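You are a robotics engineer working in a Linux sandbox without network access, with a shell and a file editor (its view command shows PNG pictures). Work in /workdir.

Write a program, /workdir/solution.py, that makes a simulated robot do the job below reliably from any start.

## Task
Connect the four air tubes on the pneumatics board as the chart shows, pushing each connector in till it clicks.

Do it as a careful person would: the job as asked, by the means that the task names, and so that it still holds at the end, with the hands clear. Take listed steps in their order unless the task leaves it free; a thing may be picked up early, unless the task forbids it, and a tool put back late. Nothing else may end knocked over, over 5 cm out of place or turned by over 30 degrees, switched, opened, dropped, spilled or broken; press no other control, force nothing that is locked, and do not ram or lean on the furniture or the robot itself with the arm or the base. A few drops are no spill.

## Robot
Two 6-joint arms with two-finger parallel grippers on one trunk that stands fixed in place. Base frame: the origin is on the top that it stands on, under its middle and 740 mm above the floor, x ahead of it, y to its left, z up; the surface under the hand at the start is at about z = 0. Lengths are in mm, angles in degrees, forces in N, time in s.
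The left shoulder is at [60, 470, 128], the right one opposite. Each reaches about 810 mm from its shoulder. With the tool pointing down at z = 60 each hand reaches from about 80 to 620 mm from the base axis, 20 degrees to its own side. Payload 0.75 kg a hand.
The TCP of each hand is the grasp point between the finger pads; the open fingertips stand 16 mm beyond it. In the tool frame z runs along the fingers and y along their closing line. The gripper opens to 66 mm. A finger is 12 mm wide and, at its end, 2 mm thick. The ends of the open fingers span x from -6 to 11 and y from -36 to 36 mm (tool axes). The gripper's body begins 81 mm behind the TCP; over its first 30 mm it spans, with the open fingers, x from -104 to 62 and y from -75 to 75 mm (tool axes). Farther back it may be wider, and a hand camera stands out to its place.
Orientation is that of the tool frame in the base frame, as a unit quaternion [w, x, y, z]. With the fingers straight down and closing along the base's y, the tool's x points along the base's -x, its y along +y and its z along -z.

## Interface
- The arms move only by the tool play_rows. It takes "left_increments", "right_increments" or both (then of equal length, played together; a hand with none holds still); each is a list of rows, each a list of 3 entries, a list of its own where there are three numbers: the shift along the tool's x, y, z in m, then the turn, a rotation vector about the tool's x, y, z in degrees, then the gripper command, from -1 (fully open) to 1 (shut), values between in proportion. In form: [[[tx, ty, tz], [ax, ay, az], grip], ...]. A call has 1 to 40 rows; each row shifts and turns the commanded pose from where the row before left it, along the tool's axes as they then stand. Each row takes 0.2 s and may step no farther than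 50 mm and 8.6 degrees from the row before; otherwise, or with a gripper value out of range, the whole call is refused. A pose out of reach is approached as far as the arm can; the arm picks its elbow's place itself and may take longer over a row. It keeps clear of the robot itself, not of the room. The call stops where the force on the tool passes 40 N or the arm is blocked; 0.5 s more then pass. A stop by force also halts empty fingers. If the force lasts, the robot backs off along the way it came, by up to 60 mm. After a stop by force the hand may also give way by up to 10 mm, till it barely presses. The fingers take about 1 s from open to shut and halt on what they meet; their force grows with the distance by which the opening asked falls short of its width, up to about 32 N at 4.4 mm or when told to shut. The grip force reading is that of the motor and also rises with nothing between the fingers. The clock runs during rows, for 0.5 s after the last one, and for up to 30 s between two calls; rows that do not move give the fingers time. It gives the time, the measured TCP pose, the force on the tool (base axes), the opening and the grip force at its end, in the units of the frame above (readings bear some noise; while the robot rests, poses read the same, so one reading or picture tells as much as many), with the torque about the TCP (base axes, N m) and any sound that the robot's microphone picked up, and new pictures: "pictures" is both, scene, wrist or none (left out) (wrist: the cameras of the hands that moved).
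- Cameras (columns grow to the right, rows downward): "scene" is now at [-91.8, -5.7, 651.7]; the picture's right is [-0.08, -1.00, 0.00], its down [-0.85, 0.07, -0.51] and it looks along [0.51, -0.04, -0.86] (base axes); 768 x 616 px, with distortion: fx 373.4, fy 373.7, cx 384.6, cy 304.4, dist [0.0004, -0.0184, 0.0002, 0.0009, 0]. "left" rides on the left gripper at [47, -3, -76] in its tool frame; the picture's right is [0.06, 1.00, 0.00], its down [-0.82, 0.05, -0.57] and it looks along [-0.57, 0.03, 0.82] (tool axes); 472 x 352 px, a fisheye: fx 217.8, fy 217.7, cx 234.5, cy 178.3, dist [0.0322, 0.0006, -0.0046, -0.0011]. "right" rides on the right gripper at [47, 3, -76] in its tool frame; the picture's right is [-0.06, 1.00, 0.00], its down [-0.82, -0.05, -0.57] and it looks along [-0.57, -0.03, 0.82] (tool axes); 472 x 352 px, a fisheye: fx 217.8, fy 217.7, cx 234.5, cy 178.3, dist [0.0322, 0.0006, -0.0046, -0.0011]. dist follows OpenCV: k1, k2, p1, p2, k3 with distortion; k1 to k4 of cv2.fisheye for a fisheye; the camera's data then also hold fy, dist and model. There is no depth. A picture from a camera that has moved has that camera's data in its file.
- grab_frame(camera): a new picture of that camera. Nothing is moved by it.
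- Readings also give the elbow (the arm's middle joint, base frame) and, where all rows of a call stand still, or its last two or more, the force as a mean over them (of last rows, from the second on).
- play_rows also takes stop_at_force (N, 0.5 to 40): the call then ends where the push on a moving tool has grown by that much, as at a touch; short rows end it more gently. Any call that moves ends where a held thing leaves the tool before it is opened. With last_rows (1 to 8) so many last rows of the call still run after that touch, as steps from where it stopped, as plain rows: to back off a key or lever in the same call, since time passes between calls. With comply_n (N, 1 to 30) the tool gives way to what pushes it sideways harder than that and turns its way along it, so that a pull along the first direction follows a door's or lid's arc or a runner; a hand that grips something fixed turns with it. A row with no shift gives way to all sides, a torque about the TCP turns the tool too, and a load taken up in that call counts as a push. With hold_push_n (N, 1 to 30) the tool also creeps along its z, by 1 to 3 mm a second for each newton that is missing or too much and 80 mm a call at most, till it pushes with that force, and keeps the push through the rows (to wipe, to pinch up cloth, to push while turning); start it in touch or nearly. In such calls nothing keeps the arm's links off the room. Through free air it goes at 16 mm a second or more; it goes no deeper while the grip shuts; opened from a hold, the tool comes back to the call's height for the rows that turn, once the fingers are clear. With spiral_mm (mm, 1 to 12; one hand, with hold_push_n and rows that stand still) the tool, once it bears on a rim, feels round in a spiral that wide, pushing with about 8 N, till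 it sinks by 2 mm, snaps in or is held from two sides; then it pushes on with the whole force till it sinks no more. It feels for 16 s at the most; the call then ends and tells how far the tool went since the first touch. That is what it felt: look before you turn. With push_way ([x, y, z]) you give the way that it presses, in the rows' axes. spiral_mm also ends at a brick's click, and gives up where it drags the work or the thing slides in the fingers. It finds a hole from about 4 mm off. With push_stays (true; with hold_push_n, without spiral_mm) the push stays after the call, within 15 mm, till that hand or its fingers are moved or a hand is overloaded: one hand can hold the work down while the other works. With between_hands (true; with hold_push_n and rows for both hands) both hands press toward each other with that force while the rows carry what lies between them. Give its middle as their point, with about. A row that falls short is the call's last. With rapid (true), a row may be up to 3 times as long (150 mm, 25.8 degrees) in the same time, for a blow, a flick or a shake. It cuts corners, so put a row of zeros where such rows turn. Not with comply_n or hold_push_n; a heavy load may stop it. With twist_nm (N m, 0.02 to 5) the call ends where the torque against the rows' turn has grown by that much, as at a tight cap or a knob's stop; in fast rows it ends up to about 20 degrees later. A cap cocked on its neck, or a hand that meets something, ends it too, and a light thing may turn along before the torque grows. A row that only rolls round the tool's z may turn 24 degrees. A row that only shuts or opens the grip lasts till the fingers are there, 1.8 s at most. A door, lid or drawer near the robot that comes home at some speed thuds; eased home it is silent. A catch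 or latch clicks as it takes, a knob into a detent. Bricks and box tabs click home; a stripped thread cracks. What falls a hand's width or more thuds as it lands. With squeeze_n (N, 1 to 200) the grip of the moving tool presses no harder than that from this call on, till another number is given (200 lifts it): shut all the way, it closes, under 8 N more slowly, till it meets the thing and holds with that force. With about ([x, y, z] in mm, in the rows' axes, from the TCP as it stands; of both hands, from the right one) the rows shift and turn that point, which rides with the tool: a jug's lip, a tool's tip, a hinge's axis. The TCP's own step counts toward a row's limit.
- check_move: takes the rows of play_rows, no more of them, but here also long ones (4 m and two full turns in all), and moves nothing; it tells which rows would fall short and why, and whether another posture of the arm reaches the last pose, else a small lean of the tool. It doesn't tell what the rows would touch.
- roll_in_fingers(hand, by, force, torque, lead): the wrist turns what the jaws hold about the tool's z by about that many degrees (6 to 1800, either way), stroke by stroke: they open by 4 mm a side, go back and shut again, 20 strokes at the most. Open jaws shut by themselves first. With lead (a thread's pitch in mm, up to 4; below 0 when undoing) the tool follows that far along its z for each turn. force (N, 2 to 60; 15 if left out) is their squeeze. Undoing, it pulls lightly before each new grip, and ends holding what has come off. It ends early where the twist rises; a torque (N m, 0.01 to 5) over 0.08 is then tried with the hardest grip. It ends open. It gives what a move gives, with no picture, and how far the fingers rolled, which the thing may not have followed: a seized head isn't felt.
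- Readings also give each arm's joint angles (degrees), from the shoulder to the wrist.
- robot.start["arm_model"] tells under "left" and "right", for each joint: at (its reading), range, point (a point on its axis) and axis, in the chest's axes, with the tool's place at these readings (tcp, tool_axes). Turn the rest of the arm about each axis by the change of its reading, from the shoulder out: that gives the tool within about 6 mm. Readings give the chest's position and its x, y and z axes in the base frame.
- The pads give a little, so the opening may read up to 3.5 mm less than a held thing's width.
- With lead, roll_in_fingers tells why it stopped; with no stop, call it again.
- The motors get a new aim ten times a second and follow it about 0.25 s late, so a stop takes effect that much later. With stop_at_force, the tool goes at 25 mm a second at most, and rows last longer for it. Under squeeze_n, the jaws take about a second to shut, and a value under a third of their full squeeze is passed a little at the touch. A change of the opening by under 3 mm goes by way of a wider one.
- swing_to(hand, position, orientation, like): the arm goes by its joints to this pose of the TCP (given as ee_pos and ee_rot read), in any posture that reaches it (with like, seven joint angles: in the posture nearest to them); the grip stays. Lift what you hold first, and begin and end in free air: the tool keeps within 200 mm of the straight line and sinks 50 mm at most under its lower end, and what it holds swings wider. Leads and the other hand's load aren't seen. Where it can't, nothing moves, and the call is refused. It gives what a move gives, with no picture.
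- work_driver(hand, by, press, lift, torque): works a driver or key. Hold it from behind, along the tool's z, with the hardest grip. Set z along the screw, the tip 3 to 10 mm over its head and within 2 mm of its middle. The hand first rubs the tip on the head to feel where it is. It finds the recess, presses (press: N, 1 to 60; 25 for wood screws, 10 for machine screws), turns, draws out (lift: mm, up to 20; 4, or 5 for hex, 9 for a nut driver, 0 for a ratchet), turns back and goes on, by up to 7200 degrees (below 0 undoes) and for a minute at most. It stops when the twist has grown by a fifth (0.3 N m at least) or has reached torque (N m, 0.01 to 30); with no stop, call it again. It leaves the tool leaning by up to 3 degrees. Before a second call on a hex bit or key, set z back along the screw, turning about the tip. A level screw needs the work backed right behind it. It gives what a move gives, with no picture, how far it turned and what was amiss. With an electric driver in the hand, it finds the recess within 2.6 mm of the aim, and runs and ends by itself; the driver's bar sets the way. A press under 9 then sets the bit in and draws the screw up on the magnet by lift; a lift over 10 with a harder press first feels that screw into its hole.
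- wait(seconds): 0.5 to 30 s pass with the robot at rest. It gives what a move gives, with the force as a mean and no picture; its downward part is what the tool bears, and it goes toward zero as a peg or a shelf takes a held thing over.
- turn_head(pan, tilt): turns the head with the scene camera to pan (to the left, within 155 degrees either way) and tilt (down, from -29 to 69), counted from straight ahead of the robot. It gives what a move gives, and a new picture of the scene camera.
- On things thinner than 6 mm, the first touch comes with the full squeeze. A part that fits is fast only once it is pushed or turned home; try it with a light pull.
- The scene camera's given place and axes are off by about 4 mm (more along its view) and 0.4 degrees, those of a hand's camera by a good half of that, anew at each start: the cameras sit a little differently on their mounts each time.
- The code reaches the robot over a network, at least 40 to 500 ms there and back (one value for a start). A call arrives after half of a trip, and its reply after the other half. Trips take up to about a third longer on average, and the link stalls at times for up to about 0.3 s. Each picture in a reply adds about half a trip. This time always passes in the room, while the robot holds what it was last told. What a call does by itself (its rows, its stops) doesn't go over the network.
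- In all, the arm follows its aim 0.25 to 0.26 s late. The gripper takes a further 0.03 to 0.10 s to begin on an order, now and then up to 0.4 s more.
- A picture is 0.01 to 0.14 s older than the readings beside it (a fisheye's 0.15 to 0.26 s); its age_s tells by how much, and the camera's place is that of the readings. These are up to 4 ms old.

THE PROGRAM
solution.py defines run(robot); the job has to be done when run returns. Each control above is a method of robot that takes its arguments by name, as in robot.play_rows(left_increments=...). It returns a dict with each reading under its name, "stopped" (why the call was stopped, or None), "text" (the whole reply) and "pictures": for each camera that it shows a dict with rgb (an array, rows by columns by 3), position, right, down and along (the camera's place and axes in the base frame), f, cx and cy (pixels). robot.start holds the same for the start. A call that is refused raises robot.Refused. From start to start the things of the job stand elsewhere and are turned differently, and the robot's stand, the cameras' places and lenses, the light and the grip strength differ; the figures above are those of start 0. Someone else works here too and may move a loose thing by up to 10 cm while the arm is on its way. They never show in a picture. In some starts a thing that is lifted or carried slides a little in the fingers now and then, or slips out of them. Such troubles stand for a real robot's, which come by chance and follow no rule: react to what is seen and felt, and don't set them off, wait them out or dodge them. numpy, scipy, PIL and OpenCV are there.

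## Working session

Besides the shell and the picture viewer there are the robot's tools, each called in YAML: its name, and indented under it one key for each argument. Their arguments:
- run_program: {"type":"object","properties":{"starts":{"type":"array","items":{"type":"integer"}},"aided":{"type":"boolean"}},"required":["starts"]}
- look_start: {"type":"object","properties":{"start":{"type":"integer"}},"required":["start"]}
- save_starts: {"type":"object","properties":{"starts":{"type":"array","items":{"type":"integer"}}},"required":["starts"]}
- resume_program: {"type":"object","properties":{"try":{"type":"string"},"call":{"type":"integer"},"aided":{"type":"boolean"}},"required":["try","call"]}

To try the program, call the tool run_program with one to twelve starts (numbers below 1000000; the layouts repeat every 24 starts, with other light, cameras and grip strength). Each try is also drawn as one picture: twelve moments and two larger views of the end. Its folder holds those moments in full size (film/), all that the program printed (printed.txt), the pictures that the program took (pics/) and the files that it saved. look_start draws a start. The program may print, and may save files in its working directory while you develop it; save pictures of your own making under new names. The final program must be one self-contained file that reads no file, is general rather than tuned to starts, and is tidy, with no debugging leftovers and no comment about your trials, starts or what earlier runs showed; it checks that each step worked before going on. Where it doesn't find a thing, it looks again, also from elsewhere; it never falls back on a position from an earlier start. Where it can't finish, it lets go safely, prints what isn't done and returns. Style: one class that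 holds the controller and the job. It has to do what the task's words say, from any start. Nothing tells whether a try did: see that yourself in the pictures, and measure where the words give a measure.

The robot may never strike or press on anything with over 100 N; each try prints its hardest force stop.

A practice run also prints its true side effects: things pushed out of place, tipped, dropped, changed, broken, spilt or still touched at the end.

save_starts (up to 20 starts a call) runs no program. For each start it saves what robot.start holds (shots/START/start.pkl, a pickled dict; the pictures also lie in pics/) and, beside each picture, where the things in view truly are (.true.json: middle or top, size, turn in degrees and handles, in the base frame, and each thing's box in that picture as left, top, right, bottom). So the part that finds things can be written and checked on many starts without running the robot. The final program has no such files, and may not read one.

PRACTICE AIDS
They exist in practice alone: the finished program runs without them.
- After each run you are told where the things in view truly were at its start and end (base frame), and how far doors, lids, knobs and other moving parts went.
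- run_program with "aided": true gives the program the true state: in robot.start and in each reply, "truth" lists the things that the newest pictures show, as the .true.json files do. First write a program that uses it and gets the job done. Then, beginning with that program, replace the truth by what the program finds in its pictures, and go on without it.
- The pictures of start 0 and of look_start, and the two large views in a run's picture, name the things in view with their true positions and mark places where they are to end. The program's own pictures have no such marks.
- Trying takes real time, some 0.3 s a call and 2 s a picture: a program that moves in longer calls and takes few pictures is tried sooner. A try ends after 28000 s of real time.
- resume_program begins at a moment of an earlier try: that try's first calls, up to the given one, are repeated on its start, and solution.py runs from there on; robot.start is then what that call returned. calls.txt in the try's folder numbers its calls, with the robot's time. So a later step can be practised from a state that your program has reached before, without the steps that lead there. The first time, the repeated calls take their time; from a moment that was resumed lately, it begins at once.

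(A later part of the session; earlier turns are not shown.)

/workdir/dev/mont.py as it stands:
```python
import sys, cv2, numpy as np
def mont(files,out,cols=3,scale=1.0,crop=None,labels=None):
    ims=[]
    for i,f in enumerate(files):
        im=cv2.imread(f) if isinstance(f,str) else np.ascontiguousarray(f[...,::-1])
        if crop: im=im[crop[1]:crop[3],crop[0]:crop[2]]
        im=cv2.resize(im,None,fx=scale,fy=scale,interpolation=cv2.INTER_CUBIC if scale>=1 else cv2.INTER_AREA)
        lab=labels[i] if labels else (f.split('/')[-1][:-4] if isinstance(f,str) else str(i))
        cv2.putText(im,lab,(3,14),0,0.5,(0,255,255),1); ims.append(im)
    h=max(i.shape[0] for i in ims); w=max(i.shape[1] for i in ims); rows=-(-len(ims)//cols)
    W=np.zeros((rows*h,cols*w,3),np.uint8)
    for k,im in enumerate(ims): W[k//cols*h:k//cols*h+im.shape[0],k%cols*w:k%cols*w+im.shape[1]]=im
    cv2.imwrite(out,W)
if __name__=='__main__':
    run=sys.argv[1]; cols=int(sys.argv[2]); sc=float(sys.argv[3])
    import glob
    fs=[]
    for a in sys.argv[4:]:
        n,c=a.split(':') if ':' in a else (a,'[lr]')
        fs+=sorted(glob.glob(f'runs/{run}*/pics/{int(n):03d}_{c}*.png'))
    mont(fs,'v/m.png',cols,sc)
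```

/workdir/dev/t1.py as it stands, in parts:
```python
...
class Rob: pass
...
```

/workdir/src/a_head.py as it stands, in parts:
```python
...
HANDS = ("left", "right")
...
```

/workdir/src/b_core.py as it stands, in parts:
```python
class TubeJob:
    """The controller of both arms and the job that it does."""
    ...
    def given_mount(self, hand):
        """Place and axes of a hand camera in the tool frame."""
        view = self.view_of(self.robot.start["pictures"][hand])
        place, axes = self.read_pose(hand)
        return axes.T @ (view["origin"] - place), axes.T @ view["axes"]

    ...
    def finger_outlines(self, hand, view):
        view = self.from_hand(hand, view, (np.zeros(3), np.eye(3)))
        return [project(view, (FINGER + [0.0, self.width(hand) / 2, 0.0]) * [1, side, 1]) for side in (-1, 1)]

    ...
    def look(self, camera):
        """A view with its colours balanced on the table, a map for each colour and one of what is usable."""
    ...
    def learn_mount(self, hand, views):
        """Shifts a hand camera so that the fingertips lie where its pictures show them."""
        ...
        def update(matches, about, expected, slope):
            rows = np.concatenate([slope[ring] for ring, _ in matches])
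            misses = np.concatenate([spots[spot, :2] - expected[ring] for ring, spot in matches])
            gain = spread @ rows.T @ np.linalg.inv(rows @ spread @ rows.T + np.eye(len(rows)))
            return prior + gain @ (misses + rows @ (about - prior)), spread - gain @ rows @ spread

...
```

View /workdir/runs/013_start5/film.png

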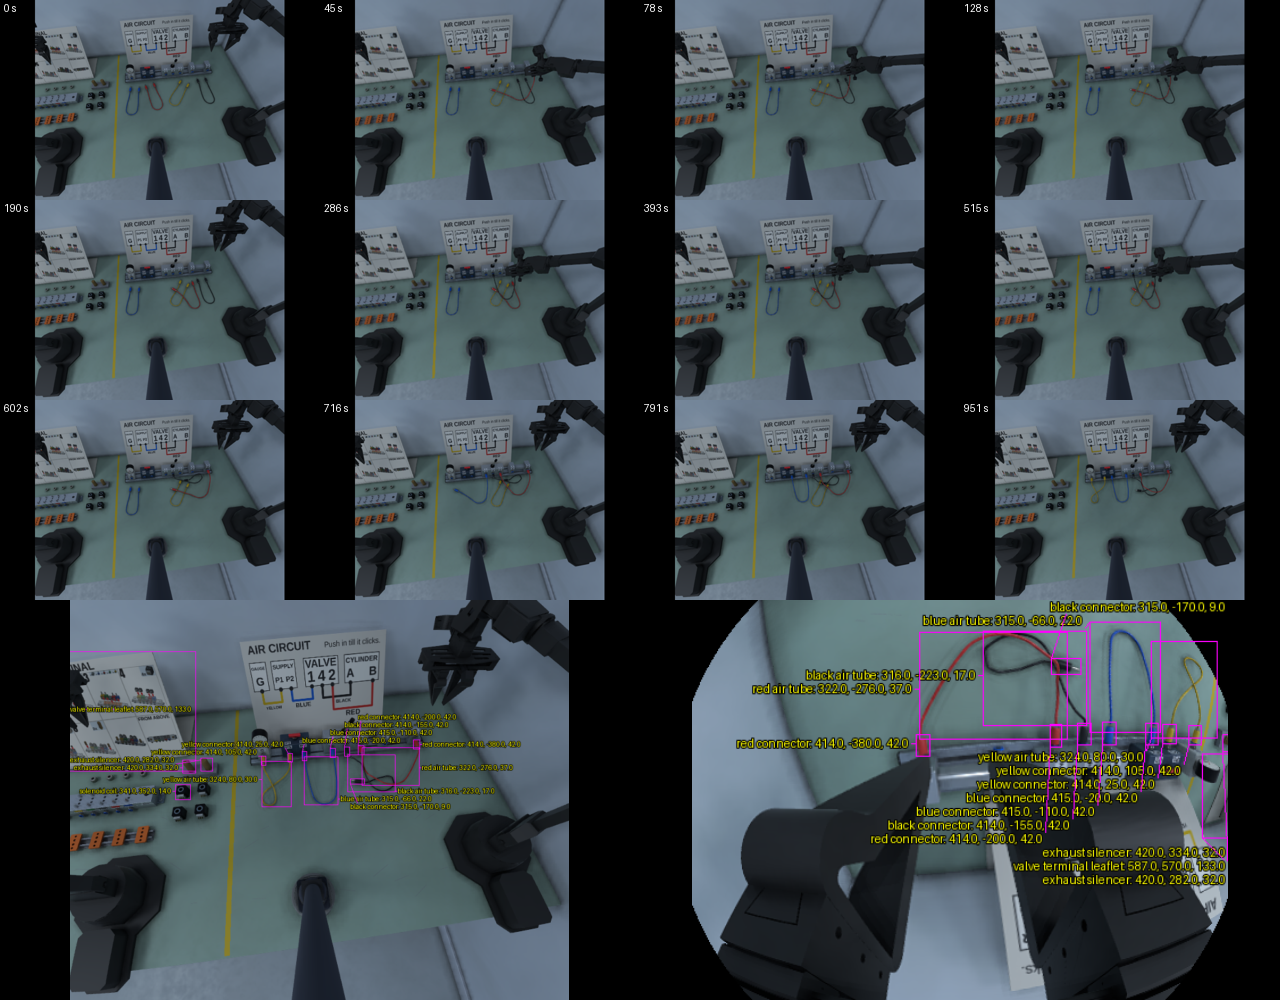

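```bash
cd /workdir && grep -v -E "again|touch" runs/013_start5/out.txt | cut -c1-200 | sed -n '1,11p;60,150p'
cat > dev/rec.py <<'E'
import sys; sys.path.insert(0,'dev')
from t1 import *
from mont import mont
def load(run):
    return pickle.load(open(glob.glob(f'runs/{run}*/rec.pkl')[0],'rb'))
def job(R,k):
    r=Rob(); r.start=R[0]['reply']; j=TubeJob(r); j.__dict__.update(pickle.loads(pickle.dumps(R[k]['snap']))); j.reply=R[k]['reply']; return j
def draw(im,pts,sc,col,crop=(0,0),hull=True):
    p=((np.asarray(pts)-crop+0.5)*sc-0.5).astype(np.float32)
    if hull: p=cv2.convexHull(p)[:,0]
    cv2.polylines(im,[np.round(p*16).astype(np.int32)],True,col,1,cv2.LINE_AA,4)
def zoom(rgb,crop,sc,gain=1.0):
    return np.ascontiguousarray(np.clip(cv2.resize(rgb[crop[1]:crop[3],crop[0]:crop[2]].astype(np.float32),None,fx=sc,fy=sc,interpolation=cv2.INTER_CUBIC)*gain,0,255).astype(np.uint8))
E
cat > /tmp/a.py <<'E'
import sys; sys.path.insert(0,'dev')
from rec import *
ims=[]
for run in ('013_start0','013_start5'):
    R=load(run)
    for k in (1,5,11):
        j=job(R,k); h=R[k]['camera']; j.mount=job(R,12).mount; v=j.look(h); c=(140,100,330,190) 
        im=zoom(v['rgb'],c,4,1.5)
        for o in j.finger_outlines(h,v): draw(im,o,4,(255,255,0),c[:2],False)
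        j.mount[h]=j.given_mount(h)
        for o in j.finger_outlines(h,v): draw(im,o,4,(255,0,255),c[:2],False)
        ims.append(im)
mont(ims,'v/m.png',2)
E
python /tmp/a.py
```

```text
   8.5 mount left [-2.2 -0.3  0.2]
   8.5 rail left 6 9 [422.  103.6   0.4] [-0.1  0.2 -0.1  0.  -0.6  1.2] [-1.1 -0.3  0.7]
   8.5 rail left 6 7 [421.6 104.1   0.4] [-0.1  0.2 -0.1  0.  -0.5  1.2] [-1.  -0.3  1.1]
   8.5 rail left 4 6 [421.6 104.5   0.4] [-0.2  0.2 -0.2  0.1 -0.5  1. ] [ 0.1 -0.1  1.3]
  20.9 mount right [-0.  -0.6 -2.4]
  20.9 rail right 7 7 [421.6 105.8   0.4] [-0.4 -0.1  0.3  1.5 -0.2  2.3] [ 0.8 -0.9  0.8]
  20.9 rail right 4 6 [421.2 105.7   0.4] [-0.7 -0.2  0.4  1.7 -0.3  1.9] [ 1.7 -0.8  0.6]
  20.9 rail right 5 5 [420.9 106.2   0.3] [-0.8 -0.3  0.2  2.1 -0.1  1.6] [ 1.  -0.2  1.2]
  20.9 rail right 4 4 [420.3 105.8   0.2] [-0.7 -0.3  0.   2.2  0.2  1.6] [ 1.1 -0.7  1.8]
  24.2 #8 PLAN red [376.5 -33.    6.5] yaw 12 sc 0.99 cov 0.00 ('right', 30.0, 'B')
  40.3  #12 held [-1.1  0.  14.3] -> [-1.8  0.  14.4] tilt 30->30 sc 0.75 w 11.6 [374.9 -29.4  74.3] y13 t90 TRUE [378.0, -30.0, 75.0] y13 t89
 225.8   push False 3.5 4.3 4.6 4.8 [ 4.8  0.4 -2.5]
 225.8  #41 ring [-0.   0.2 -2.2] tip-ring [ 0.5  0.1 -0.2]
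 231.5  #42 ring [ 0.  -0.2  0.5] tip-ring [-31.4  -1.3  -4.7]
 231.5  #42 held [ 2.3 -0.1 12.1] -> [ 2.3  0.  12. ] tilt 27->24 sc 0.71 w 11.3 [ 374.6 -155.7   35.9] y0 t87 TRUE [379.0, -157.0, 37.0] y1 t93
 233.2  #43 ring [ 0.  -0.2 -0.5] tip-ring [-14.9  -0.7   3.5]
 237.9   feed roll 0.0 -13.4/0.2/0.9 -12.1/0.5/-0.1 -9.2/2.3/0.4 -9.2/0.2/-0.4 -8.9/-0.5/-0.3 -8.4/-0.0/-0.1
 246.0    heard snap
 246.0   push True -8.4 -5.8 -4.9 -2.4 -0.9 -0.5 -0.2 0.5 1.1 4.7 [4.7 0.4 1.6]
 249.3   pull True 4.9/0.5/1.4 5.0/0.5/1.3
 254.6 NOTE black connector clicked into port 4
 256.9 #44 PLAN black [ 374.1 -351.1    6.5] yaw -47 sc 0.94 cov 0.00 ('right', 30.0, 'A')
 270.9  #48 held [ 1.3  0.  12.9] -> [ 1.6 -0.  12.9] tilt 30->28 sc 0.70 w 11.3 [ 370.5 -349.2   81.4] y-45 t87 TRUE [374.0, -353.0, 81.0] y-46 t90
 275.6  #49 ring [0.  0.  0.5] tip-ring [-36.5   1.7   0.6]
 275.6  #49 held [ 1.6 -0.  12.9] -> [ 1.3 -0.1 12.8] tilt 28->27 sc 0.70 w 11.3 [ 364.8 -278.4   43.3] y1 t88 TRUE [370.0, -279.0, 43.0] y0 t88
 277.5  #50 ring [-0.   0.2  0. ] tip-ring [-13.4  -1.5   0. ]
 283.7   feed roll 0.0 -8.6/-0.8/0.7 -7.4/1.1/-0.2 -5.8/-0.6/-0.3 -5.1/0.1/-0.7 -4.9/0.2/-0.9 -4.9/0.2/-1.0
 286.0   push False -4.9 -4.9 -4.8 -4.8 [-4.8  0.3 -1.1]
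 286.0  #51 ring [0.  0.  2.5] tip-ring [ 0.5  0.3 -3.6]
 289.9  #52 ring [ 0.   0.  -0.2] tip-ring [-30.5  -2.   -1.2]
 289.9  #52 held [ 1.3 -0.1 12.8] -> [ 1.1 -0.1 12.8] tilt 27->26 sc 0.69 w 11.3 [ 365.5 -281.5   43.8] y0 t89 TRUE [370.0, -282.0, 43.0] y-1 t86
 291.6  #53 ring [0.  0.  0.2] tip-ring [-16.2   0.3   0.5]
 301.7   feed roll 0.0 -3.4/0.5/0.4 -2.6/0.0/0.2 -0.4/-0.2/0.3 1.2/-0.9/-0.6 2.6/0.4/-0.5 3.7/0.4/-0.5
 304.3   push False 3.7 4.5 4.5 4.9 [ 4.9 -0.1 -0.3]
 304.3  #54 ring [ 0.  -0.2 -2. ] tip-ring [0.5 0.2 1.7]
 309.5  #55 ring [ 0.   0.  -0.2] tip-ring [-31.2  -0.7  -0. ]
 309.5  #55 held [ 1.1 -0.1 12.8] -> [ 1.1 -0.2 12.8] tilt 26->26 sc 0.71 w 11.2 [ 369.1 -280.4   42.7] y0 t89 TRUE [374.0, -281.0, 42.0] y-1 t86
 311.2  #56 ring [-0.   0.2  0.5] tip-ring [-15.6   0.4   0.4]
 319.8   feed roll 0.0 -6.6/0.5/0.7 -5.0/0.1/0.0 -4.1/0.1/-0.2 -3.7/0.6/-0.6 -3.6/0.7/-0.9 -3.4/0.7/-1.2
 322.2   push False -3.4 -3.4 -3.4 -3.4 [-3.4  0.9 -1.2]
 322.2  #57 ring [0.  0.  1.8] tip-ring [ 0.5  0.9 -3. ]
 326.2  #58 ring [ 0.   0.  -0.2] tip-ring [-31.8  -0.1  -0.9]
 326.2  #58 held [ 1.1 -0.2 12.8] -> [ 1.  -0.1 12.9] tilt 26->25 sc 0.69 w 11.2 [ 364.8 -279.6   43.6] y0 t89 TRUE [369.0, -280.0, 43.0] y-1 t85
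 327.9  #59 ring [0.  0.  0.5] tip-ring [-15.3   0.8   0.8]
 339.7   feed roll 0.0 0.2/0.6/-0.3 0.4/0.7/-0.4 0.9/0.4/-0.9 1.9/0.2/-1.1 3.0/0.2/-1.2 3.5/0.1/-1.3
 341.9   push False 3.5 3.7 4.4 4.8 [ 4.8  0.1 -0.7]
 341.9  #60 ring [-0.   0.2 -2.5] tip-ring [ 0.5 -0.2  3.8]
 346.0  #61 ring [ 0.  -0.5 -0.5] tip-ring [-32.9  -1.6  -0.8]
 346.0  #61 held [ 1.  -0.1 12.9] -> [ 1.  -0.1 13.2] tilt 25->26 sc 0.69 w 10.8 [ 368.1 -281.3   40.9] y0 t91 TRUE [372.0, -282.0, 40.0] y-2 t81
 347.7  #62 ring [0.  0.  0.5] tip-ring [-14.8   1.    0.3]
 355.5   feed roll 0.0 -6.2/-0.4/0.7 -5.8/0.1/-0.5 -4.2/0.9/0.1 -4.1/0.7/-1.2 -4.0/0.9/-1.4 -4.1/1.1/-1.6
 357.8   push False -4.1 -4.1 -4.1 -4.0 [-4.   1.1 -1.7]
 357.8  #63 ring [0.  0.  2.5] tip-ring [ 0.5  1.1 -6.2]
 361.9  #64 ring [-0.   0.2 -0.8] tip-ring [-31.1  -0.2  -0.3]
 361.9  #64 held [ 1.  -0.1 13.2] -> [ 0.8 -0.1 13.3] tilt 26->27 sc 0.72 w 10.8 [ 365.5 -279.7   43.8] y0 t90 TRUE [370.0, -280.0, 43.0] y-2 t83
 363.7  #65 ring [0.  0.  0.2] tip-ring [-15.2  -0.    0.6]
 374.0   feed roll 0.0 -2.7/-0.6/-0.1 -0.4/-0.5/0.1 0.8/0.4/-0.2 0.9/0.7/-1.2 1.1/0.7/-1.2 1.1/0.8/-1.3
 376.3   push False 1.1 1.1 1.2 1.4 [ 1.4  0.4 -1.2]
 376.3  #66 ring [-0.   0.2  0. ] tip-ring [ 0.5  2.1 -1.2]
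 380.6  #67 ring [ 0.  -0.5 -0.5] tip-ring [-31.1   0.1   0.4]
 380.6  #67 held [ 0.8 -0.1 13.3] -> [ 0.9 -0.1 13.5] tilt 27->27 sc 0.72 w 10.8 [ 366.  -279.7   44.4] y0 t90 TRUE [370.0, -280.0, 44.0] y-2 t83
 382.4  #68 ring [0.  0.  0.2] tip-ring [-16.    0.6   0.5]
 393.0   feed roll 0.0 -3.5/-0.7/-0.1 -1.6/0.8/-0.4 -0.1/0.1/-0.6 0.9/1.3/0.8 2.5/2.2/1.0 3.8/2.4/1.1
 395.3   push False 3.8 4.0 4.7 5.5 [5.5 2.1 0.9]
 395.3  #69 ring [-0.   0.2 -2.8] tip-ring [ 0.5 -0.2  3.7]
 400.5  #70 ring [0.  0.  0.8] tip-ring [-31.   -1.6  -0.3]
 400.5  #70 held [ 0.9 -0.1 13.5] -> [ 0.8 -0.1 13.6] tilt 27->27 sc 0.70 w 11.0 [ 371.2 -281.1   42. ] y0 t90 TRUE [375.0, -282.0, 41.0] y-2 t83
 402.2  #71 ring [ 0.  -0.2 -0.2] tip-ring [-16.    1.2  -0.3]
 410.1   feed roll 0.0 -8.0/0.1/-0.2 -6.3/-0.3/-0.1 -4.9/0.2/0.8 -4.7/0.5/0.6 -4.6/0.8/-2.1 -4.7/1.0/-2.9
 412.4   push False -4.7 -4.7 -4.7 -4.6 [-4.6  0.9 -2.7]
 412.4  #72 ring [-0.   0.2  2.5] tip-ring [ 0.5  0.7 -5.2]
 416.5 NOTE the connector did not go into port A
 434.3 #73 PLAN black [ 356.2 -323.9    6.5] yaw -44 sc 0.92 cov 0.00 ('right', 30.0, 'A')
 448.7  #77 held [ 0.9  0.  13.2] -> [ 1.4  0.1 13.2] tilt 30->29 sc 0.74 w 10.8 [ 354.5 -321.5   80.2] y-42 t88 TRUE [358.0, -324.0, 81.0] y-44 t86
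 453.2  #78 ring [ 0.  -0.5  0. ] tip-ring [-35.4  -1.4   2. ]
 453.2  #78 held [ 1.4  0.1 13.2] -> [ 1.2  0.1 13.3] tilt 29->29 sc 0.72 w 10.8 [ 365.8 -281.7   44. ] y0 t89 TRUE [369.0, -282.0, 44.0] y-1 t85
 455.1  #79 ring [-0.   0.7  0.5] tip-ring [-14.9   0.3  -1.2]
 464.7   feed roll 0.0 -3.9/0.2/-0.1 -1.5/0.7/0.8 -1.3/0.3/0.8 0.8/0.5/1.2 1.5/0.4/1.0 4.3/0.3/0.8
 467.0   push False 4.3 4.5 4.8 5.1 [5.1 0.3 1. ]
 467.0 NOTE the port is not seen
 488.6 #81 PLAN black [ 340.6 -319.7    6.5] yaw -53 sc 0.94 cov 0.00 ('right', 30.0, 'A')
 502.8  #85 held [ 0.9  0.  13.2] -> [ 1.4  0.1 13.2] tilt 30->28 sc 0.70 w 11.0 [ 337.4 -319.7   79. ] y-51 t87 TRUE [340.0, -322.0, 79.0] y-51 t87
 507.5  #86 ring [0.  0.  0.5] tip-ring [-35.6  -1.8   0.6]
 507.5  #86 held [ 1.4  0.1 13.2] -> [ 1.1 -0.1 13.2] tilt 28->28 sc 0.68 w 11.0 [ 365.7 -281.7   43.3] y0 t89 TRUE [369.0, -282.0, 43.0] y-1 t84
 509.4  #87 ring [-0.   0.2  0. ] tip-ring [-14.5   1.6   0.3]
 518.0   feed roll 0.0 -5.5/-0.5/0.1 -4.9/0.3/-0.3 -2.8/-0.6/-0.6 -2.8/-0.1/-0.9 -3.0/-0.2/-1.2 -3.1/0.1/-1.4
 520.3   push False -3.1 -3.0 -3.0 -2.9 [-2.9  0.4 -1.4]
 520.3  #88 ring [0.  0.  1.8] tip-ring [ 0.5  0.4 -3.1]
 524.4  #89 ring [ 0.  -0.2 -0.5] tip-ring [-32.4  -2.2  -0.7]
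 524.4  #89 held [ 1.1 -0.1 13.2] -> [ 0.9 -0.  13.2] tilt 28->28 sc 0.69 w 10.9 [ 365.5 -281.9   43.1] y0 t89 TRUE [368.0, -282.0, 43.0] y-2 t83
 526.0  #90 ring [-0.   0.2  0.5] tip-ring [-15.8   1.3   0.9]
 535.6   feed roll 0.0 -3.3/-0.2/-0.3 -3.0/-0.2/-0.2 0.5/-0.7/1.0 0.8/0.2/0.1 2.9/0.1/0.5 4.1/0.2/0.5
 542.6   push True 4.1 5.0 6.2 7.1 7.6 7.7 8.1 8.6 9.1 10.0 [10.   0.   0.2]
 545.1   pull True 10.4/0.2/-0.0 9.8/0.3/-0.1
 550.2 NOTE black connector clicked into port A
 552.2 #91 PLAN red [ 358.6 -277.3    6.5] yaw 2 sc 0.89 cov 0.00 ('right', 30.0, 'B')
 565.3  #95 held [-0.5  0.  14. ] -> [-0.8  0.  14. ] tilt 30->30 sc 0.68 w 11.7 [ 357.9 -271.8   76.1] y0 t89 TRUE [362.0, -273.0, 76.0] y0 t90
 569.6  #96 ring [-0.  -2.   2.5] tip-ring [-34.7   7.5   2.8]
 569.6  #96 held [-0.8  0.  14. ] -> [-0.9  0.2 14.2] tilt 30->30 sc 0.70 w 11.7 [ 363.8 -374.3   46.9] y0 t89 TRUE [367.0, -374.0, 47.0] y1 t93
 571.5  #97 ring [0.  1.5 0. ] tip-ring [-15.8   1.3   0.1]
 584.1   feed roll -10.0 -0.6/-0.2/-0.9 0.2/-0.5/-1.8 0.7/-0.2/-1.6 1.0/-0.2/-2.2 1.5/-0.2/-2.3 1.8/-0.2/-2.1
 591.8    heard snap
```

View /workdir/v/m.png

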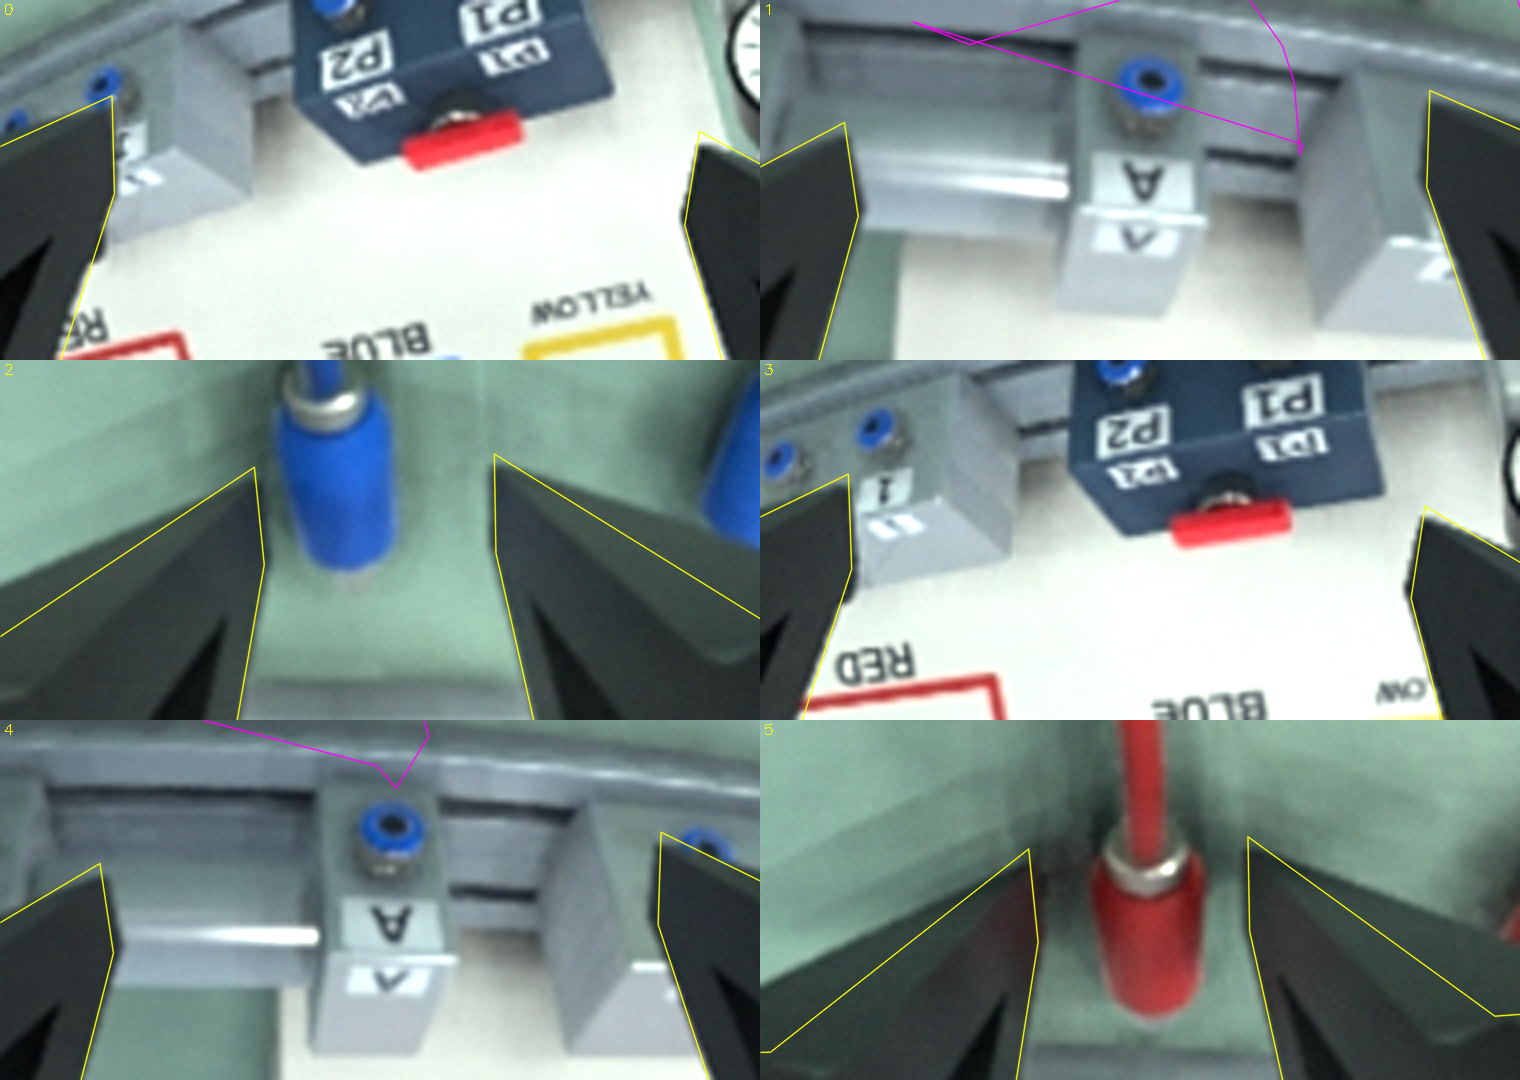

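```bash
cd /workdir && cat > /tmp/a.py <<'E'
import sys; sys.path.insert(0,'dev')
from rec import *
S=[]
for s in range(24):
    r=Rob(); r.start=pickle.load(open(f'shots/{s}/start.pkl','rb')); j=TubeJob(r)
    for h in HANDS:
        m=j.mount[h][0].copy(); 
        try: j.learn_mount(h,[j.look(h)]); S.append([*(j.mount[h][0]-m),*m])
        except Exception as e: print(s,h,e)
S=np.array(S); print(np.round(S[:,:3],1).tolist()); print(np.median(S[0::2],0),np.median(S[1::2],0),S.std(0))
A=np.c_[S[:,0]*.82+S[:,2]*.57,S[:,0]*-.57+S[:,2]*.82]; print(np.median(A,0),A.std(0))
R=load('013_start5'); print([t for t in R[12]['reply']['truth'] if 'conn' in t['name']][0]); print(R[12]['reply'].keys())
E
python /tmp/a.py; grep -v -E "ring|held" runs/013_start5/out.txt | cut -c1-200 | sed -n '/591.8/,$p'
```

```text
[[-4.5, -1.4, 1.1], [-4.1, 0.3, -1.1], [-3.1, 0.3, -2.8], [0.0, 2.8, -3.7], [-2.0, 1.0, -0.6], [-2.9, 0.8, -0.7], [-0.1, 2.3, -1.7], [-0.9, -0.1, -1.0], [0.4, 1.1, -0.2], [-0.6, -0.3, -3.7], [-2.3, -0.0, 0.2], [-1.3, 1.1, -7.2], [-0.4, 1.9, -1.5], [-3.8, 1.5, -3.6], [-2.4, 1.7, -0.4], [-6.0, -3.1, -1.1], [-1.7, -1.4, -2.8], [-1.0, -0.6, -1.4], [-0.4, 0.9, 1.8], [-2.5, 1.1, 1.2], [-1.4, 0.3, -1.6], [-6.5, 1.9, 3.7], [0.9, 1.9, -4.1], [-0.9, 0.3, 0.5], [-4.0, -2.3, 0.1], [-1.9, -1.1, 0.6], [-1.8, 2.3, 0.3], [1.7, 1.5, -3.7], [-3.0, -1.3, -2.6], [-4.7, 0.0, 0.3], [1.1, 1.9, -0.5], [-1.0, 0.8, -0.9], [-1.9, 0.5, 0.9], [1.3, 0.4, -2.1], [0.8, -1.9, -1.4], [2.3, 2.0, -0.9], [2.9, -0.4, -0.6], [-1.4, 1.0, -2.7], [-2.0, -0.6, -5.0], [-3.0, -1.9, -2.8], [0.6, -1.0, -2.6], [-4.2, -2.6, -0.6], [-3.8, 1.3, -1.6], [-1.0, -0.7, -2.9], [-3.9, 1.7, -0.6], [-0.8, -0.4, -1.3], [-0.1, -0.3, -0.0], [-1.3, 2.2, -1.5]]
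[ -1.74   0.42  -0.58  46.77  -2.67 -76.35] [ -1.3    0.39  -1.22  46.92   2.79 -76.38] [2.05 1.41 1.87 0.8  2.87 0.2 ]
[-1.94 -0.45] [1.72 2.18]
{'name': 'yellow connector', 'centre': [382.0, -198.0, 7.0], 'size': [13.0, 13.0, 38.0], 'yaw': -126.0, 'tilt': 90, 'foot_top_z': [0.0, 13.0]}
dict_keys(['stopped', 't', 'left_ee_pos', 'left_ee_rot', 'left_wrist_force', 'left_mean force', 'left_wrist_torque', 'left_grip_width', 'left_gripper_force', 'left_joint angles', 'left_elbow', 'right_ee_pos', 'right_ee_rot', 'right_wrist_force', 'right_mean force', 'right_wrist_torque', 'right_grip_width', 'right_gripper_force', 'right_joint angles', 'right_elbow', "right joints allow a turn about the tool's z of", 'chest position', 'chest axes', 'head pan, tilt', 'truth', 'pictures'])
 591.8    heard snap
 591.8   push True 1.8 2.7 4.0 5.4 6.4 7.6 7.9 8.7 10.1 10.7 12.4 [12.4  0.7  0.3]
 594.3   pull True 12.6/0.7/0.2 12.6/0.8/-0.2
 599.4 NOTE red connector clicked into port B
 601.4 #98 PLAN red [ 327.6 -151.4    6.5] yaw 59 sc 1.00 cov 0.00 ('right', 30.0, '2')
 607.0  #100 again [ 326.3 -145.8] -> [ 326.4 -145.9] yaw 58->59 sc 0.84 cov 0.08 TRUE [329.0, -142.0, 6.0] y61 t87
 611.8   touch [-0.1 -0.4 -0.5]
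 612.9  #101 again [ 326.4 -145.9] -> [ 326.6 -145.6] yaw 59->59 sc 0.73 cov 0.16 TRUE [329.0, -142.0, 6.0] y61 t87
 637.2   feed roll 0.0 0.7/0.5/-1.4 1.3/0.5/-1.3 1.9/0.5/-1.2 2.5/0.5/-1.1 2.9/0.5/-1.2 3.8/0.3/-1.0
 643.8    heard snap
 643.8   push True 3.8 4.8 5.5 6.8 7.2 7.5 8.3 11.5 [11.5  0.4 -0.5]
 646.9   pull True 12.0/0.5/-0.7 11.9/0.7/-0.9
 652.3 NOTE red connector clicked into port 2
 654.5 #105 PLAN blue [354.2  65.7   6.5] yaw -7 sc 1.00 cov 0.00 ('left', 30.0, '1')
 660.8  #107 again [351.8  68.7] -> [352.3  69.3] yaw -9->-9 sc 0.92 cov 0.02 TRUE [360.0, 67.0, 7.0] y-9 t90
 665.5   touch [ 1.1  0.7 -0.5]
 666.7  #108 again [352.3  69.3] -> [352.8  69.6] yaw -9->-9 sc 0.76 cov 0.04 TRUE [360.0, 67.0, 7.0] y-9 t90
 688.3   feed roll -20.0 -2.1/0.5/0.3 -1.5/-0.2/0.1 -0.3/-0.7/-0.5 0.5/-0.5/-1.2 0.6/-0.7/-1.2 0.8/-0.7/-1.3
 699.1    heard snap
 699.1   push True 0.8 1.9 2.2 3.6 4.9 5.7 7.5 7.6 8.2 11.0 12.6 [12.6 -0.9 -1.3]
 704.9   pull True 12.6/-0.8/-1.2 12.5/-0.7/-1.1
 711.5 NOTE blue connector clicked into port 1
 715.5 #112 PLAN blue [352.1  80.5   6.5] yaw 53 sc 0.98 cov 0.00 ('right', 30.0, 'P2')
 722.0  #114 again [351.6  84.8] -> [351.9  84.2] yaw 53->52 sc 0.88 cov 0.03 TRUE [356.0, 89.0, 6.0] y53 t90
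 726.8   touch [-0.9  0.2 -0.2]
 728.0  #115 again [351.9  84.2] -> [351.7  84.7] yaw 52->52 sc 0.84 cov 0.05 TRUE [356.0, 89.0, 6.0] y53 t90
 750.7   feed roll 0.0 0.2/0.8/0.1 0.5/0.7/-0.4 1.0/0.7/-0.6 1.7/0.6/-0.8 2.0/0.6/-0.8 2.0/0.6/-0.8
 758.9    heard snap
 758.9   push True 2.0 3.4 4.3 6.2 6.5 7.2 8.6 8.6 12.1 [12.1  0.7 -0.4]
 763.0   pull True 12.5/0.8/-0.7 12.5/0.6/-1.0
 768.3 NOTE blue connector clicked into port P2
 771.0 #119 PLAN yellow [ 378.3 -199.1    6.5] yaw -27 sc 0.93 cov 0.00 ('right', 38.0, 'G')
 775.8  #121 again [ 374.3 -195.6] -> [ 373.7 -195.3] yaw -26->-27 sc 0.78 cov 0.21 TRUE [382.0, -199.0, 7.0] y-27 t90
 779.2   touch [1.5 2.6 8.6]
 780.4  #122 again [ 373.7 -195.3] -> [ 357.7 -183.3] yaw -27->-35 sc 0.48 cov 0.36 TRUE [383.0, -197.0, 6.0] y-27 t90
 783.5 NOTE the right hand lost sight of the yellow connector
 790.4 #124 PLAN yellow [ 346.7 -239.8    6.5] yaw -30 sc 0.90 cov 0.02 ('right', 38.0, 'P1')
 795.3  #126 again [ 341.  -234.1] -> [ 344.1 -234.3] yaw -35->-29 sc 0.71 cov 0.32 TRUE [350.0, -241.0, 7.0] y-34 t90
 799.5   touch [2.3 0.4 6.7]
 800.6  #127 again [ 344.1 -234.3] -> [ 331.5 -225.3] yaw -29->-31 sc 0.75 cov 0.21 TRUE [350.0, -241.0, 6.0] y-34 t90
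 803.7  #128 again [ 331.5 -225.3] -> [ 339.2 -231.8] yaw -31->-36 sc 0.78 cov 0.08 TRUE [350.0, -241.0, 7.0] y-34 t90
 809.3   touch [ 4.8  0.8 -2.9]
 810.4  #129 again [ 339.2 -231.8] -> [ 343.7 -231.5] yaw -36->-33 sc 0.79 cov 0.06 TRUE [352.0, -239.0, 7.0] y-35 t93
 830.9   feed roll 10.0 -7.1/0.4/-0.6 -4.7/1.1/-0.1 -2.9/0.4/-0.5 -3.0/-1.3/-1.2 -1.9/-0.2/1.1 -1.8/-0.1/1.1
 834.4   push False -1.8 -1.6 -1.5 -1.3 [-1.3  1.2  0.3]
 852.7   feed roll 10.0 -0.5/-1.4/-0.2 0.4/-0.5/-0.5 1.3/-0.1/-1.1 2.1/0.2/-1.8 2.2/0.2/-1.9 4.0/0.2/-1.7
 859.4    heard snap
 859.4   push True 4.0 4.6 7.1 7.5 8.4 9.1 12.2 [12.2  0.1 -1.3]
 863.8   pull True 12.9/0.1/-1.7 12.9/0.2/-1.9
 869.2 NOTE yellow connector clicked into port P1
 872.2 #136 PLAN yellow [ 376.3 -160.8    6.5] yaw -42 sc 0.95 cov 0.00 ('right', 38.0, 'G')
 877.3  #138 again [ 370.4 -154.1] -> [ 369.1 -151.8] yaw -40->-41 sc 0.82 cov 0.01 TRUE [379.0, -163.0, 6.0] y140 t90
 882.1   touch [-0.4  0.8 -2.3]
 883.3  #139 again [ 369.1 -151.8] -> [ 372.  -155.2] yaw -41->-40 sc 0.78 cov 0.04 TRUE [379.0, -162.0, 6.0] y140 t90
 886.2  #140 again [ 372.  -155.2] -> [ 367.5 -151.3] yaw -40->-39 sc 0.79 cov 0.02 TRUE [377.0, -161.0, 6.0] y141 t90
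 891.7   touch [-0.3  1.3  2.1]
 892.9  #141 again [ 367.5 -151.3] -> [ 364.  -147.8] yaw -39->-39 sc 0.73 cov 0.05 TRUE [377.0, -161.0, 6.0] y141 t90
 895.8  #142 again [ 364.  -147.8] -> [ 366.8 -150.5] yaw -39->-39 sc 0.77 cov 0.02 TRUE [377.0, -160.0, 6.0] y141 t90
 902.5   touch [ 0.1 -0.8 -2.4]
 903.7  #143 again [ 366.8 -150.5] -> [ 369.9 -153.6] yaw -39->-39 sc 0.79 cov 0.04 TRUE [377.0, -160.0, 6.0] y141 t90
 925.4   feed roll 20.0 -2.0/0.9/0.7 -0.1/0.1/-0.7 0.7/-0.3/-0.9 2.4/0.9/-0.7 2.4/0.7/-0.7 3.1/0.8/-0.4
 936.0    heard snap
 936.0   push True 3.1 3.7 4.8 5.0 7.9 8.3 9.4 9.6 10.1 14.0 [14.   0.9  0.1]
 941.7   pull True 14.2/1.0/-0.4 14.0/0.9/-0.8
 947.5 NOTE yellow connector clicked into port G
```

```bash
cd /workdir && cut -c1-200 runs/013_start0/out.txt | sed -n '/ 415.3 NOTE/,$p' | grep -v ring | head -70; awk '$2>495 && $2<515' runs/013_start0/calls.txt | head -20
```

```text
 415.3 NOTE the port is not seen
 428.5   touch [ 1.1  0.9 -3.4]
 440.0 #65 PLAN blue [349.2  42.2   6.5] yaw 10 sc 0.98 cov 0.00 ('right', 30.0, '1')
 447.4  #67 again [345.9  40.9] -> [342.6  39.2] yaw 8->7 sc 0.83 cov 0.07 TRUE [358.0, 42.0, 7.0] y10 t90
 453.4   touch [ 0.1  2.8 10.7]
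 454.6  #68 again [342.6  39.2] -> [325.4  37.7] yaw 7->9 sc 0.48 cov 0.14 TRUE [358.0, 42.0, 7.0] y10 t90
 458.0  #69 again [325.4  37.7] -> [341.   39.3] yaw 9->8 sc 0.80 cov 0.06 TRUE [358.0, 42.0, 7.0] y10 t90
 469.2   touch [ 0.5 -2.3 -8.4]
 470.5  #70 again [341.   39.3] -> [350.7  40.6] yaw 8->9 sc 0.83 cov 0.04 TRUE [358.0, 42.0, 7.0] y10 t90
 473.8  #71 again [350.7  40.6] -> [342.9  38.2] yaw 9->8 sc 0.84 cov 0.07 TRUE [358.0, 41.0, 7.0] y11 t90
 478.0   touch [-0.1  1.2 10.3]
 479.3  #72 again [342.9  38.2] -> [326.6  36. ] yaw 8->10 sc 0.50 cov 0.13 TRUE [358.0, 41.0, 7.0] y11 t90
 481.2 NOTE the fingers did not get round the connector
 488.9 #73 PLAN yellow [ 288.3 -171.8    6.5] yaw 4 sc 0.97 cov 0.00 ('right', 30.0, 'G')
 495.0  #75 again [ 287.4 -174.4] -> [ 286.3 -175. ] yaw 4->5 sc 0.90 cov 0.05 TRUE [296.0, -175.0, 6.0] y5 t90
 500.4   touch [-0.8 -0.9 -2.6]
 501.7  #76 again [ 286.3 -175. ] -> [ 288.1 -177.8] yaw 5->5 sc 0.90 cov 0.06 TRUE [297.0, -177.0, 6.0] y6 t90
 505.6  #77 held [-1.8  0.  14.7] -> [-1.9  0.1 14.8] tilt 30->30 sc 0.84 w 10.9 [ 292.5 -176.    77.3] y5 t89 TRUE [297.0, -178.0, 77.0] y5 t90
 509.5 NOTE the right arm stopped: stopped in row 15 (right hand): the force on the tool passed its limit at 40 N (the readings are from after the stop); the commanded pose is now the measured one
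 523.2   touch [ 2.9 -1.3 -6.6]
 536.1 #78 PLAN black [325.2   4.7   6.5] yaw 78 sc 0.82 cov 0.00 ('right', 30.0, '4')
 541.2 NOTE the black connector is not where it was seen
 549.4 #80 PLAN black [325.2   4.6   6.5] yaw 77 sc 0.83 cov 0.00 ('right', 30.0, '4')
 554.4 NOTE the black connector is not where it was seen
 562.5 #82 PLAN yellow [348.    2.6   6.5] yaw 25 sc 0.85 cov 0.00 ('left', 30.0, 'G')
 570.1  #84 again [349.1   1.8] -> [349.5   2.3] yaw 25->25 sc 0.88 cov 0.03 TRUE [356.0, 4.0, 7.0] y26 t90
 575.0   touch [ 1.1 -0.3  9.1]
 576.3  #85 again [349.5   2.3] -> [342.1  -7.7] yaw 25->24 sc 0.73 cov 0.10 TRUE [356.0, 4.0, 7.0] y26 t90
 579.8  #86 again [342.1  -7.7] -> [347.   -5.9] yaw 24->25 sc 0.86 cov 0.03 TRUE [356.0, 4.0, 7.0] y26 t90
 590.4   touch [ 1.1 -1.3 -8.1]
 591.6  #87 again [347.   -5.9] -> [354.1   3. ] yaw 25->26 sc 0.85 cov 0.02 TRUE [356.0, 4.0, 6.0] y26 t90
 595.0  #88 again [354.1   3. ] -> [348.8  -0.3] yaw 26->26 sc 0.87 cov 0.02 TRUE [356.0, 4.0, 6.0] y26 t90
 602.5   touch [-0.8 -0.9 -0.9]
 603.7  #89 again [348.8  -0.3] -> [350.3   1.2] yaw 26->26 sc 0.84 cov 0.03 TRUE [356.0, 4.0, 6.0] y26 t90
 607.5  #90 held [-2.2  0.  15. ] -> [-2.8 -0.1 15.1] tilt 30->30 sc 0.75 w 11.4 [351.1   2.8  74.9] y26 t90 TRUE [352.0, 4.0, 77.0] y26 t90
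 612.0  #91 held [-2.8 -0.1 15.1] -> [-2.8 -0.1 15.2] tilt 30->30 sc 0.79 w 11.4 [365.1 104.   46.6] y0 t88 TRUE [369.0, 104.0, 48.0] y0 t91
 626.5   feed roll 0.0 -1.0/-0.1/-0.1 0.1/0.6/-0.4 0.6/0.6/-0.4 1.5/0.2/-1.0 2.1/0.0/-1.2 4.0/0.2/-1.1
 630.6   push False 4.0 5.3 5.8 6.1 6.4 [ 6.4  0.4 -0.9]
 636.8  #94 held [-2.8 -0.1 15.2] -> [-3.  -0.1 15.2] tilt 30->29 sc 0.81 w 11.3 [375.4 107.4  34.7] y0 t89 TRUE [379.0, 107.0, 36.0] y0 t91
 645.8   feed roll 0.0 -11.5/0.1/-0.6 -9.3/-0.0/-0.5 -7.9/0.6/-0.4 -7.6/-0.5/-0.4 -7.6/-0.6/-0.5 -7.5/-0.6/-0.5
 649.1   push False -7.5 -7.5 -7.2 -7.1 [-7.1 -0.9 -0.9]
 654.0  #97 held [-3.  -0.1 15.2] -> [-3.  -0.  15.2] tilt 29->28 sc 0.80 w 11.1 [366.5 108.5  39.2] y0 t89 TRUE [370.0, 108.0, 40.0] y1 t90
 667.7   feed roll 0.0 -4.1/-0.6/-0.7 -2.8/-0.2/-0.4 -0.9/-0.9/0.8 0.2/-0.0/0.7 1.9/1.0/-0.5 3.1/0.7/-0.6
 676.0    heard snap
 676.0   push True 3.1 4.0 5.0 7.7 8.8 9.2 10.1 10.7 14.3 [14.3  1.  -0.1]
 679.8   pull True 14.2/0.7/-0.2 13.8/0.6/-0.2
 685.5 NOTE yellow connector clicked into port G
 688.6 #99 PLAN black [261.9  27.3   6.5] yaw 117 sc 0.92 cov 0.00 ('right', 30.0, '4')
 694.3 NOTE the black connector is not where it was seen
 703.1 #101 PLAN yellow [ 392.3 -109.8    6.5] yaw -48 sc 0.94 cov 0.00 ('right', 30.0, 'P1')
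 709.8  #103 again [ 390.  -115.7] -> [ 388.5 -115.8] yaw -46->-46 sc 0.77 cov 0.01 TRUE [398.0, -117.0, 7.0] y-43 t81
 715.8   touch [1.4 0.9 9.4]
 717.0  #104 again [ 388.5 -115.8] -> [ 385.2 -106.7] yaw -46->-44 sc 0.56 cov 0.06 TRUE [398.0, -117.0, 7.0] y-43 t81
 720.4  #105 again [ 385.2 -106.7] -> [ 389.9 -112.8] yaw -44->-48 sc 0.74 cov 0.02 TRUE [398.0, -117.0, 7.0] y-43 t81
 728.7   touch [ 1.  -0.7 -7.4]
 730.0  #106 again [ 389.9 -112.8] -> [ 392.1 -119.1] yaw -48->-60 sc 0.59 cov 0.01 TRUE [398.0, -117.0, 7.0] y-43 t81
 733.4  #107 again [ 392.1 -119.1] -> [ 388.7 -115.6] yaw -60->-46 sc 0.80 cov 0.01 TRUE [398.0, -117.0, 7.0] y-43 t81
 740.1   touch [-0.6  0.7  7.1]
 741.4  #108 again [ 388.7 -115.6] -> [ 385.5 -108.1] yaw -46->-45 sc 0.58 cov 0.05 TRUE [398.0, -117.0, 7.0] y-43 t81
 743.3 NOTE the fingers did not get round the connector
 750.4 #109 PLAN black [261.9  27.4   6.5] yaw 117 sc 0.92 cov 0.00 ('right', 30.0, '4')
 756.2 NOTE the black connector is not where it was seen
 765.3 #111 PLAN yellow [ 392.2 -109.9    6.5] yaw -48 sc 0.94 cov 0.00 ('right', 30.0, 'P1')
 771.9  #113 again [ 391.6 -114.6] -> [ 390.2 -114. ] yaw -47->-45 sc 0.74 cov 0.01 TRUE [398.0, -117.0, 7.0] y-43 t81
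 776.8   touch [-0.1 -0.2  7.1]
 778.0  #114 again [ 390.2 -114. ] -> [ 386.8 -107.4] yaw -45->-45 sc 0.54 cov 0.04 TRUE [398.0, -117.0, 7.0] y-43 t81
 781.4  #115 again [ 386.8 -107.4] -> [ 391.3 -112.7] yaw -45->-47 sc 0.77 cov 0.01 TRUE [398.0, -117.0, 7.0] y-43 t81
 790.6   touch [ 0.4 -1.  -7.7]
 791.9  #116 again [ 391.3 -112.7] -> [ 393.  -116.7] yaw -47->-61 sc 0.59 cov 0.03 TRUE [398.0, -117.0, 7.0] y-43 t81
 795.7  #117 held [-2.2  0.  15. ] -> [-2.9  0.1 15. ] tilt 30->31 sc 0.56 w 10.9 [ 392.8 -124.3   68.4] y-47 t89 TRUE [395.0, -122.0, 74.0] y-44 t81
358 496.1 s play_rows
359 497.8 s play_rows
360 498.6 s play_rows
361 499.5 s play_rows
362 500.4 s play_rows
363 501.7 s play_rows
364 503.4 s play_rows
365 505.6 s play_rows
366 509.5 s play_rows
367 511.4 s play_rows
368 513.1 s play_rows
```

View /workdir/runs/013_start0/film.png

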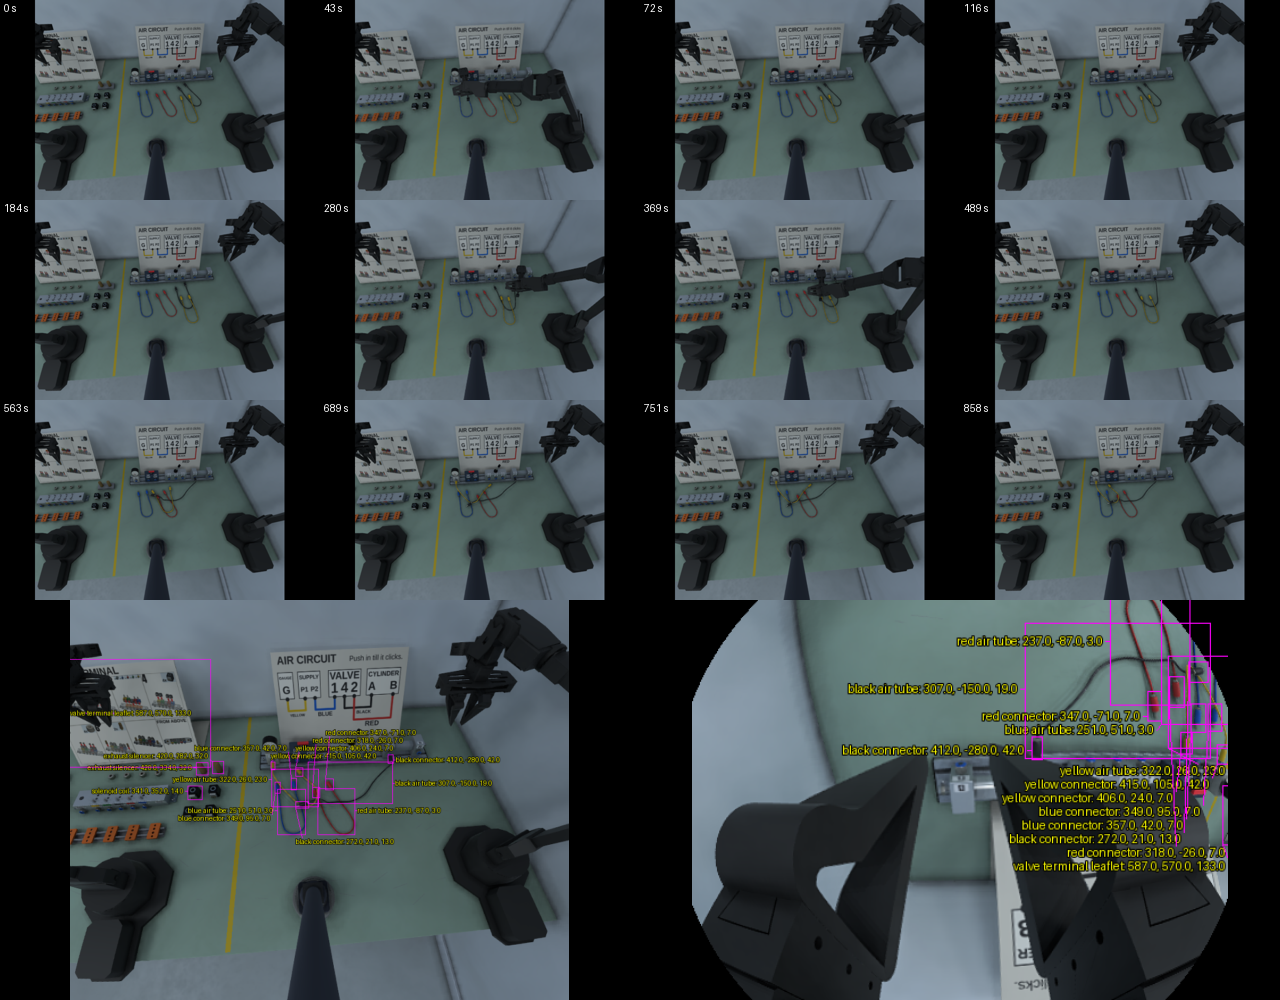

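```bash
cd /workdir && cat > dev/v.py <<'E'
import sys; sys.path.insert(0,'dev')
from rec import *
R=load(sys.argv[1]); cols=int(sys.argv[2]); ims=[];L=[]
for k in [int(a) for a in sys.argv[3:]]:
    j=job(R,k); v=j.look(R[k]['camera']); im=np.clip(v['rgb']*1.25,0,255).astype(np.uint8)
    im=cv2.resize(im[175:425,260:595],(472,352),interpolation=cv2.INTER_CUBIC) if R[k]['camera']=='scene' else im
    ims.append(im); L.append('#%d %s %.0f'%(k,R[k]['tag'],j.reply['t']))
mont(ims,'v/m.png',cols,1.0 if cols>2 else 1.5,None,L)
E
python dev/v.py 013_start0 3 73 74 75 76 77 78 79 99 100
```

```text
(no output)
```

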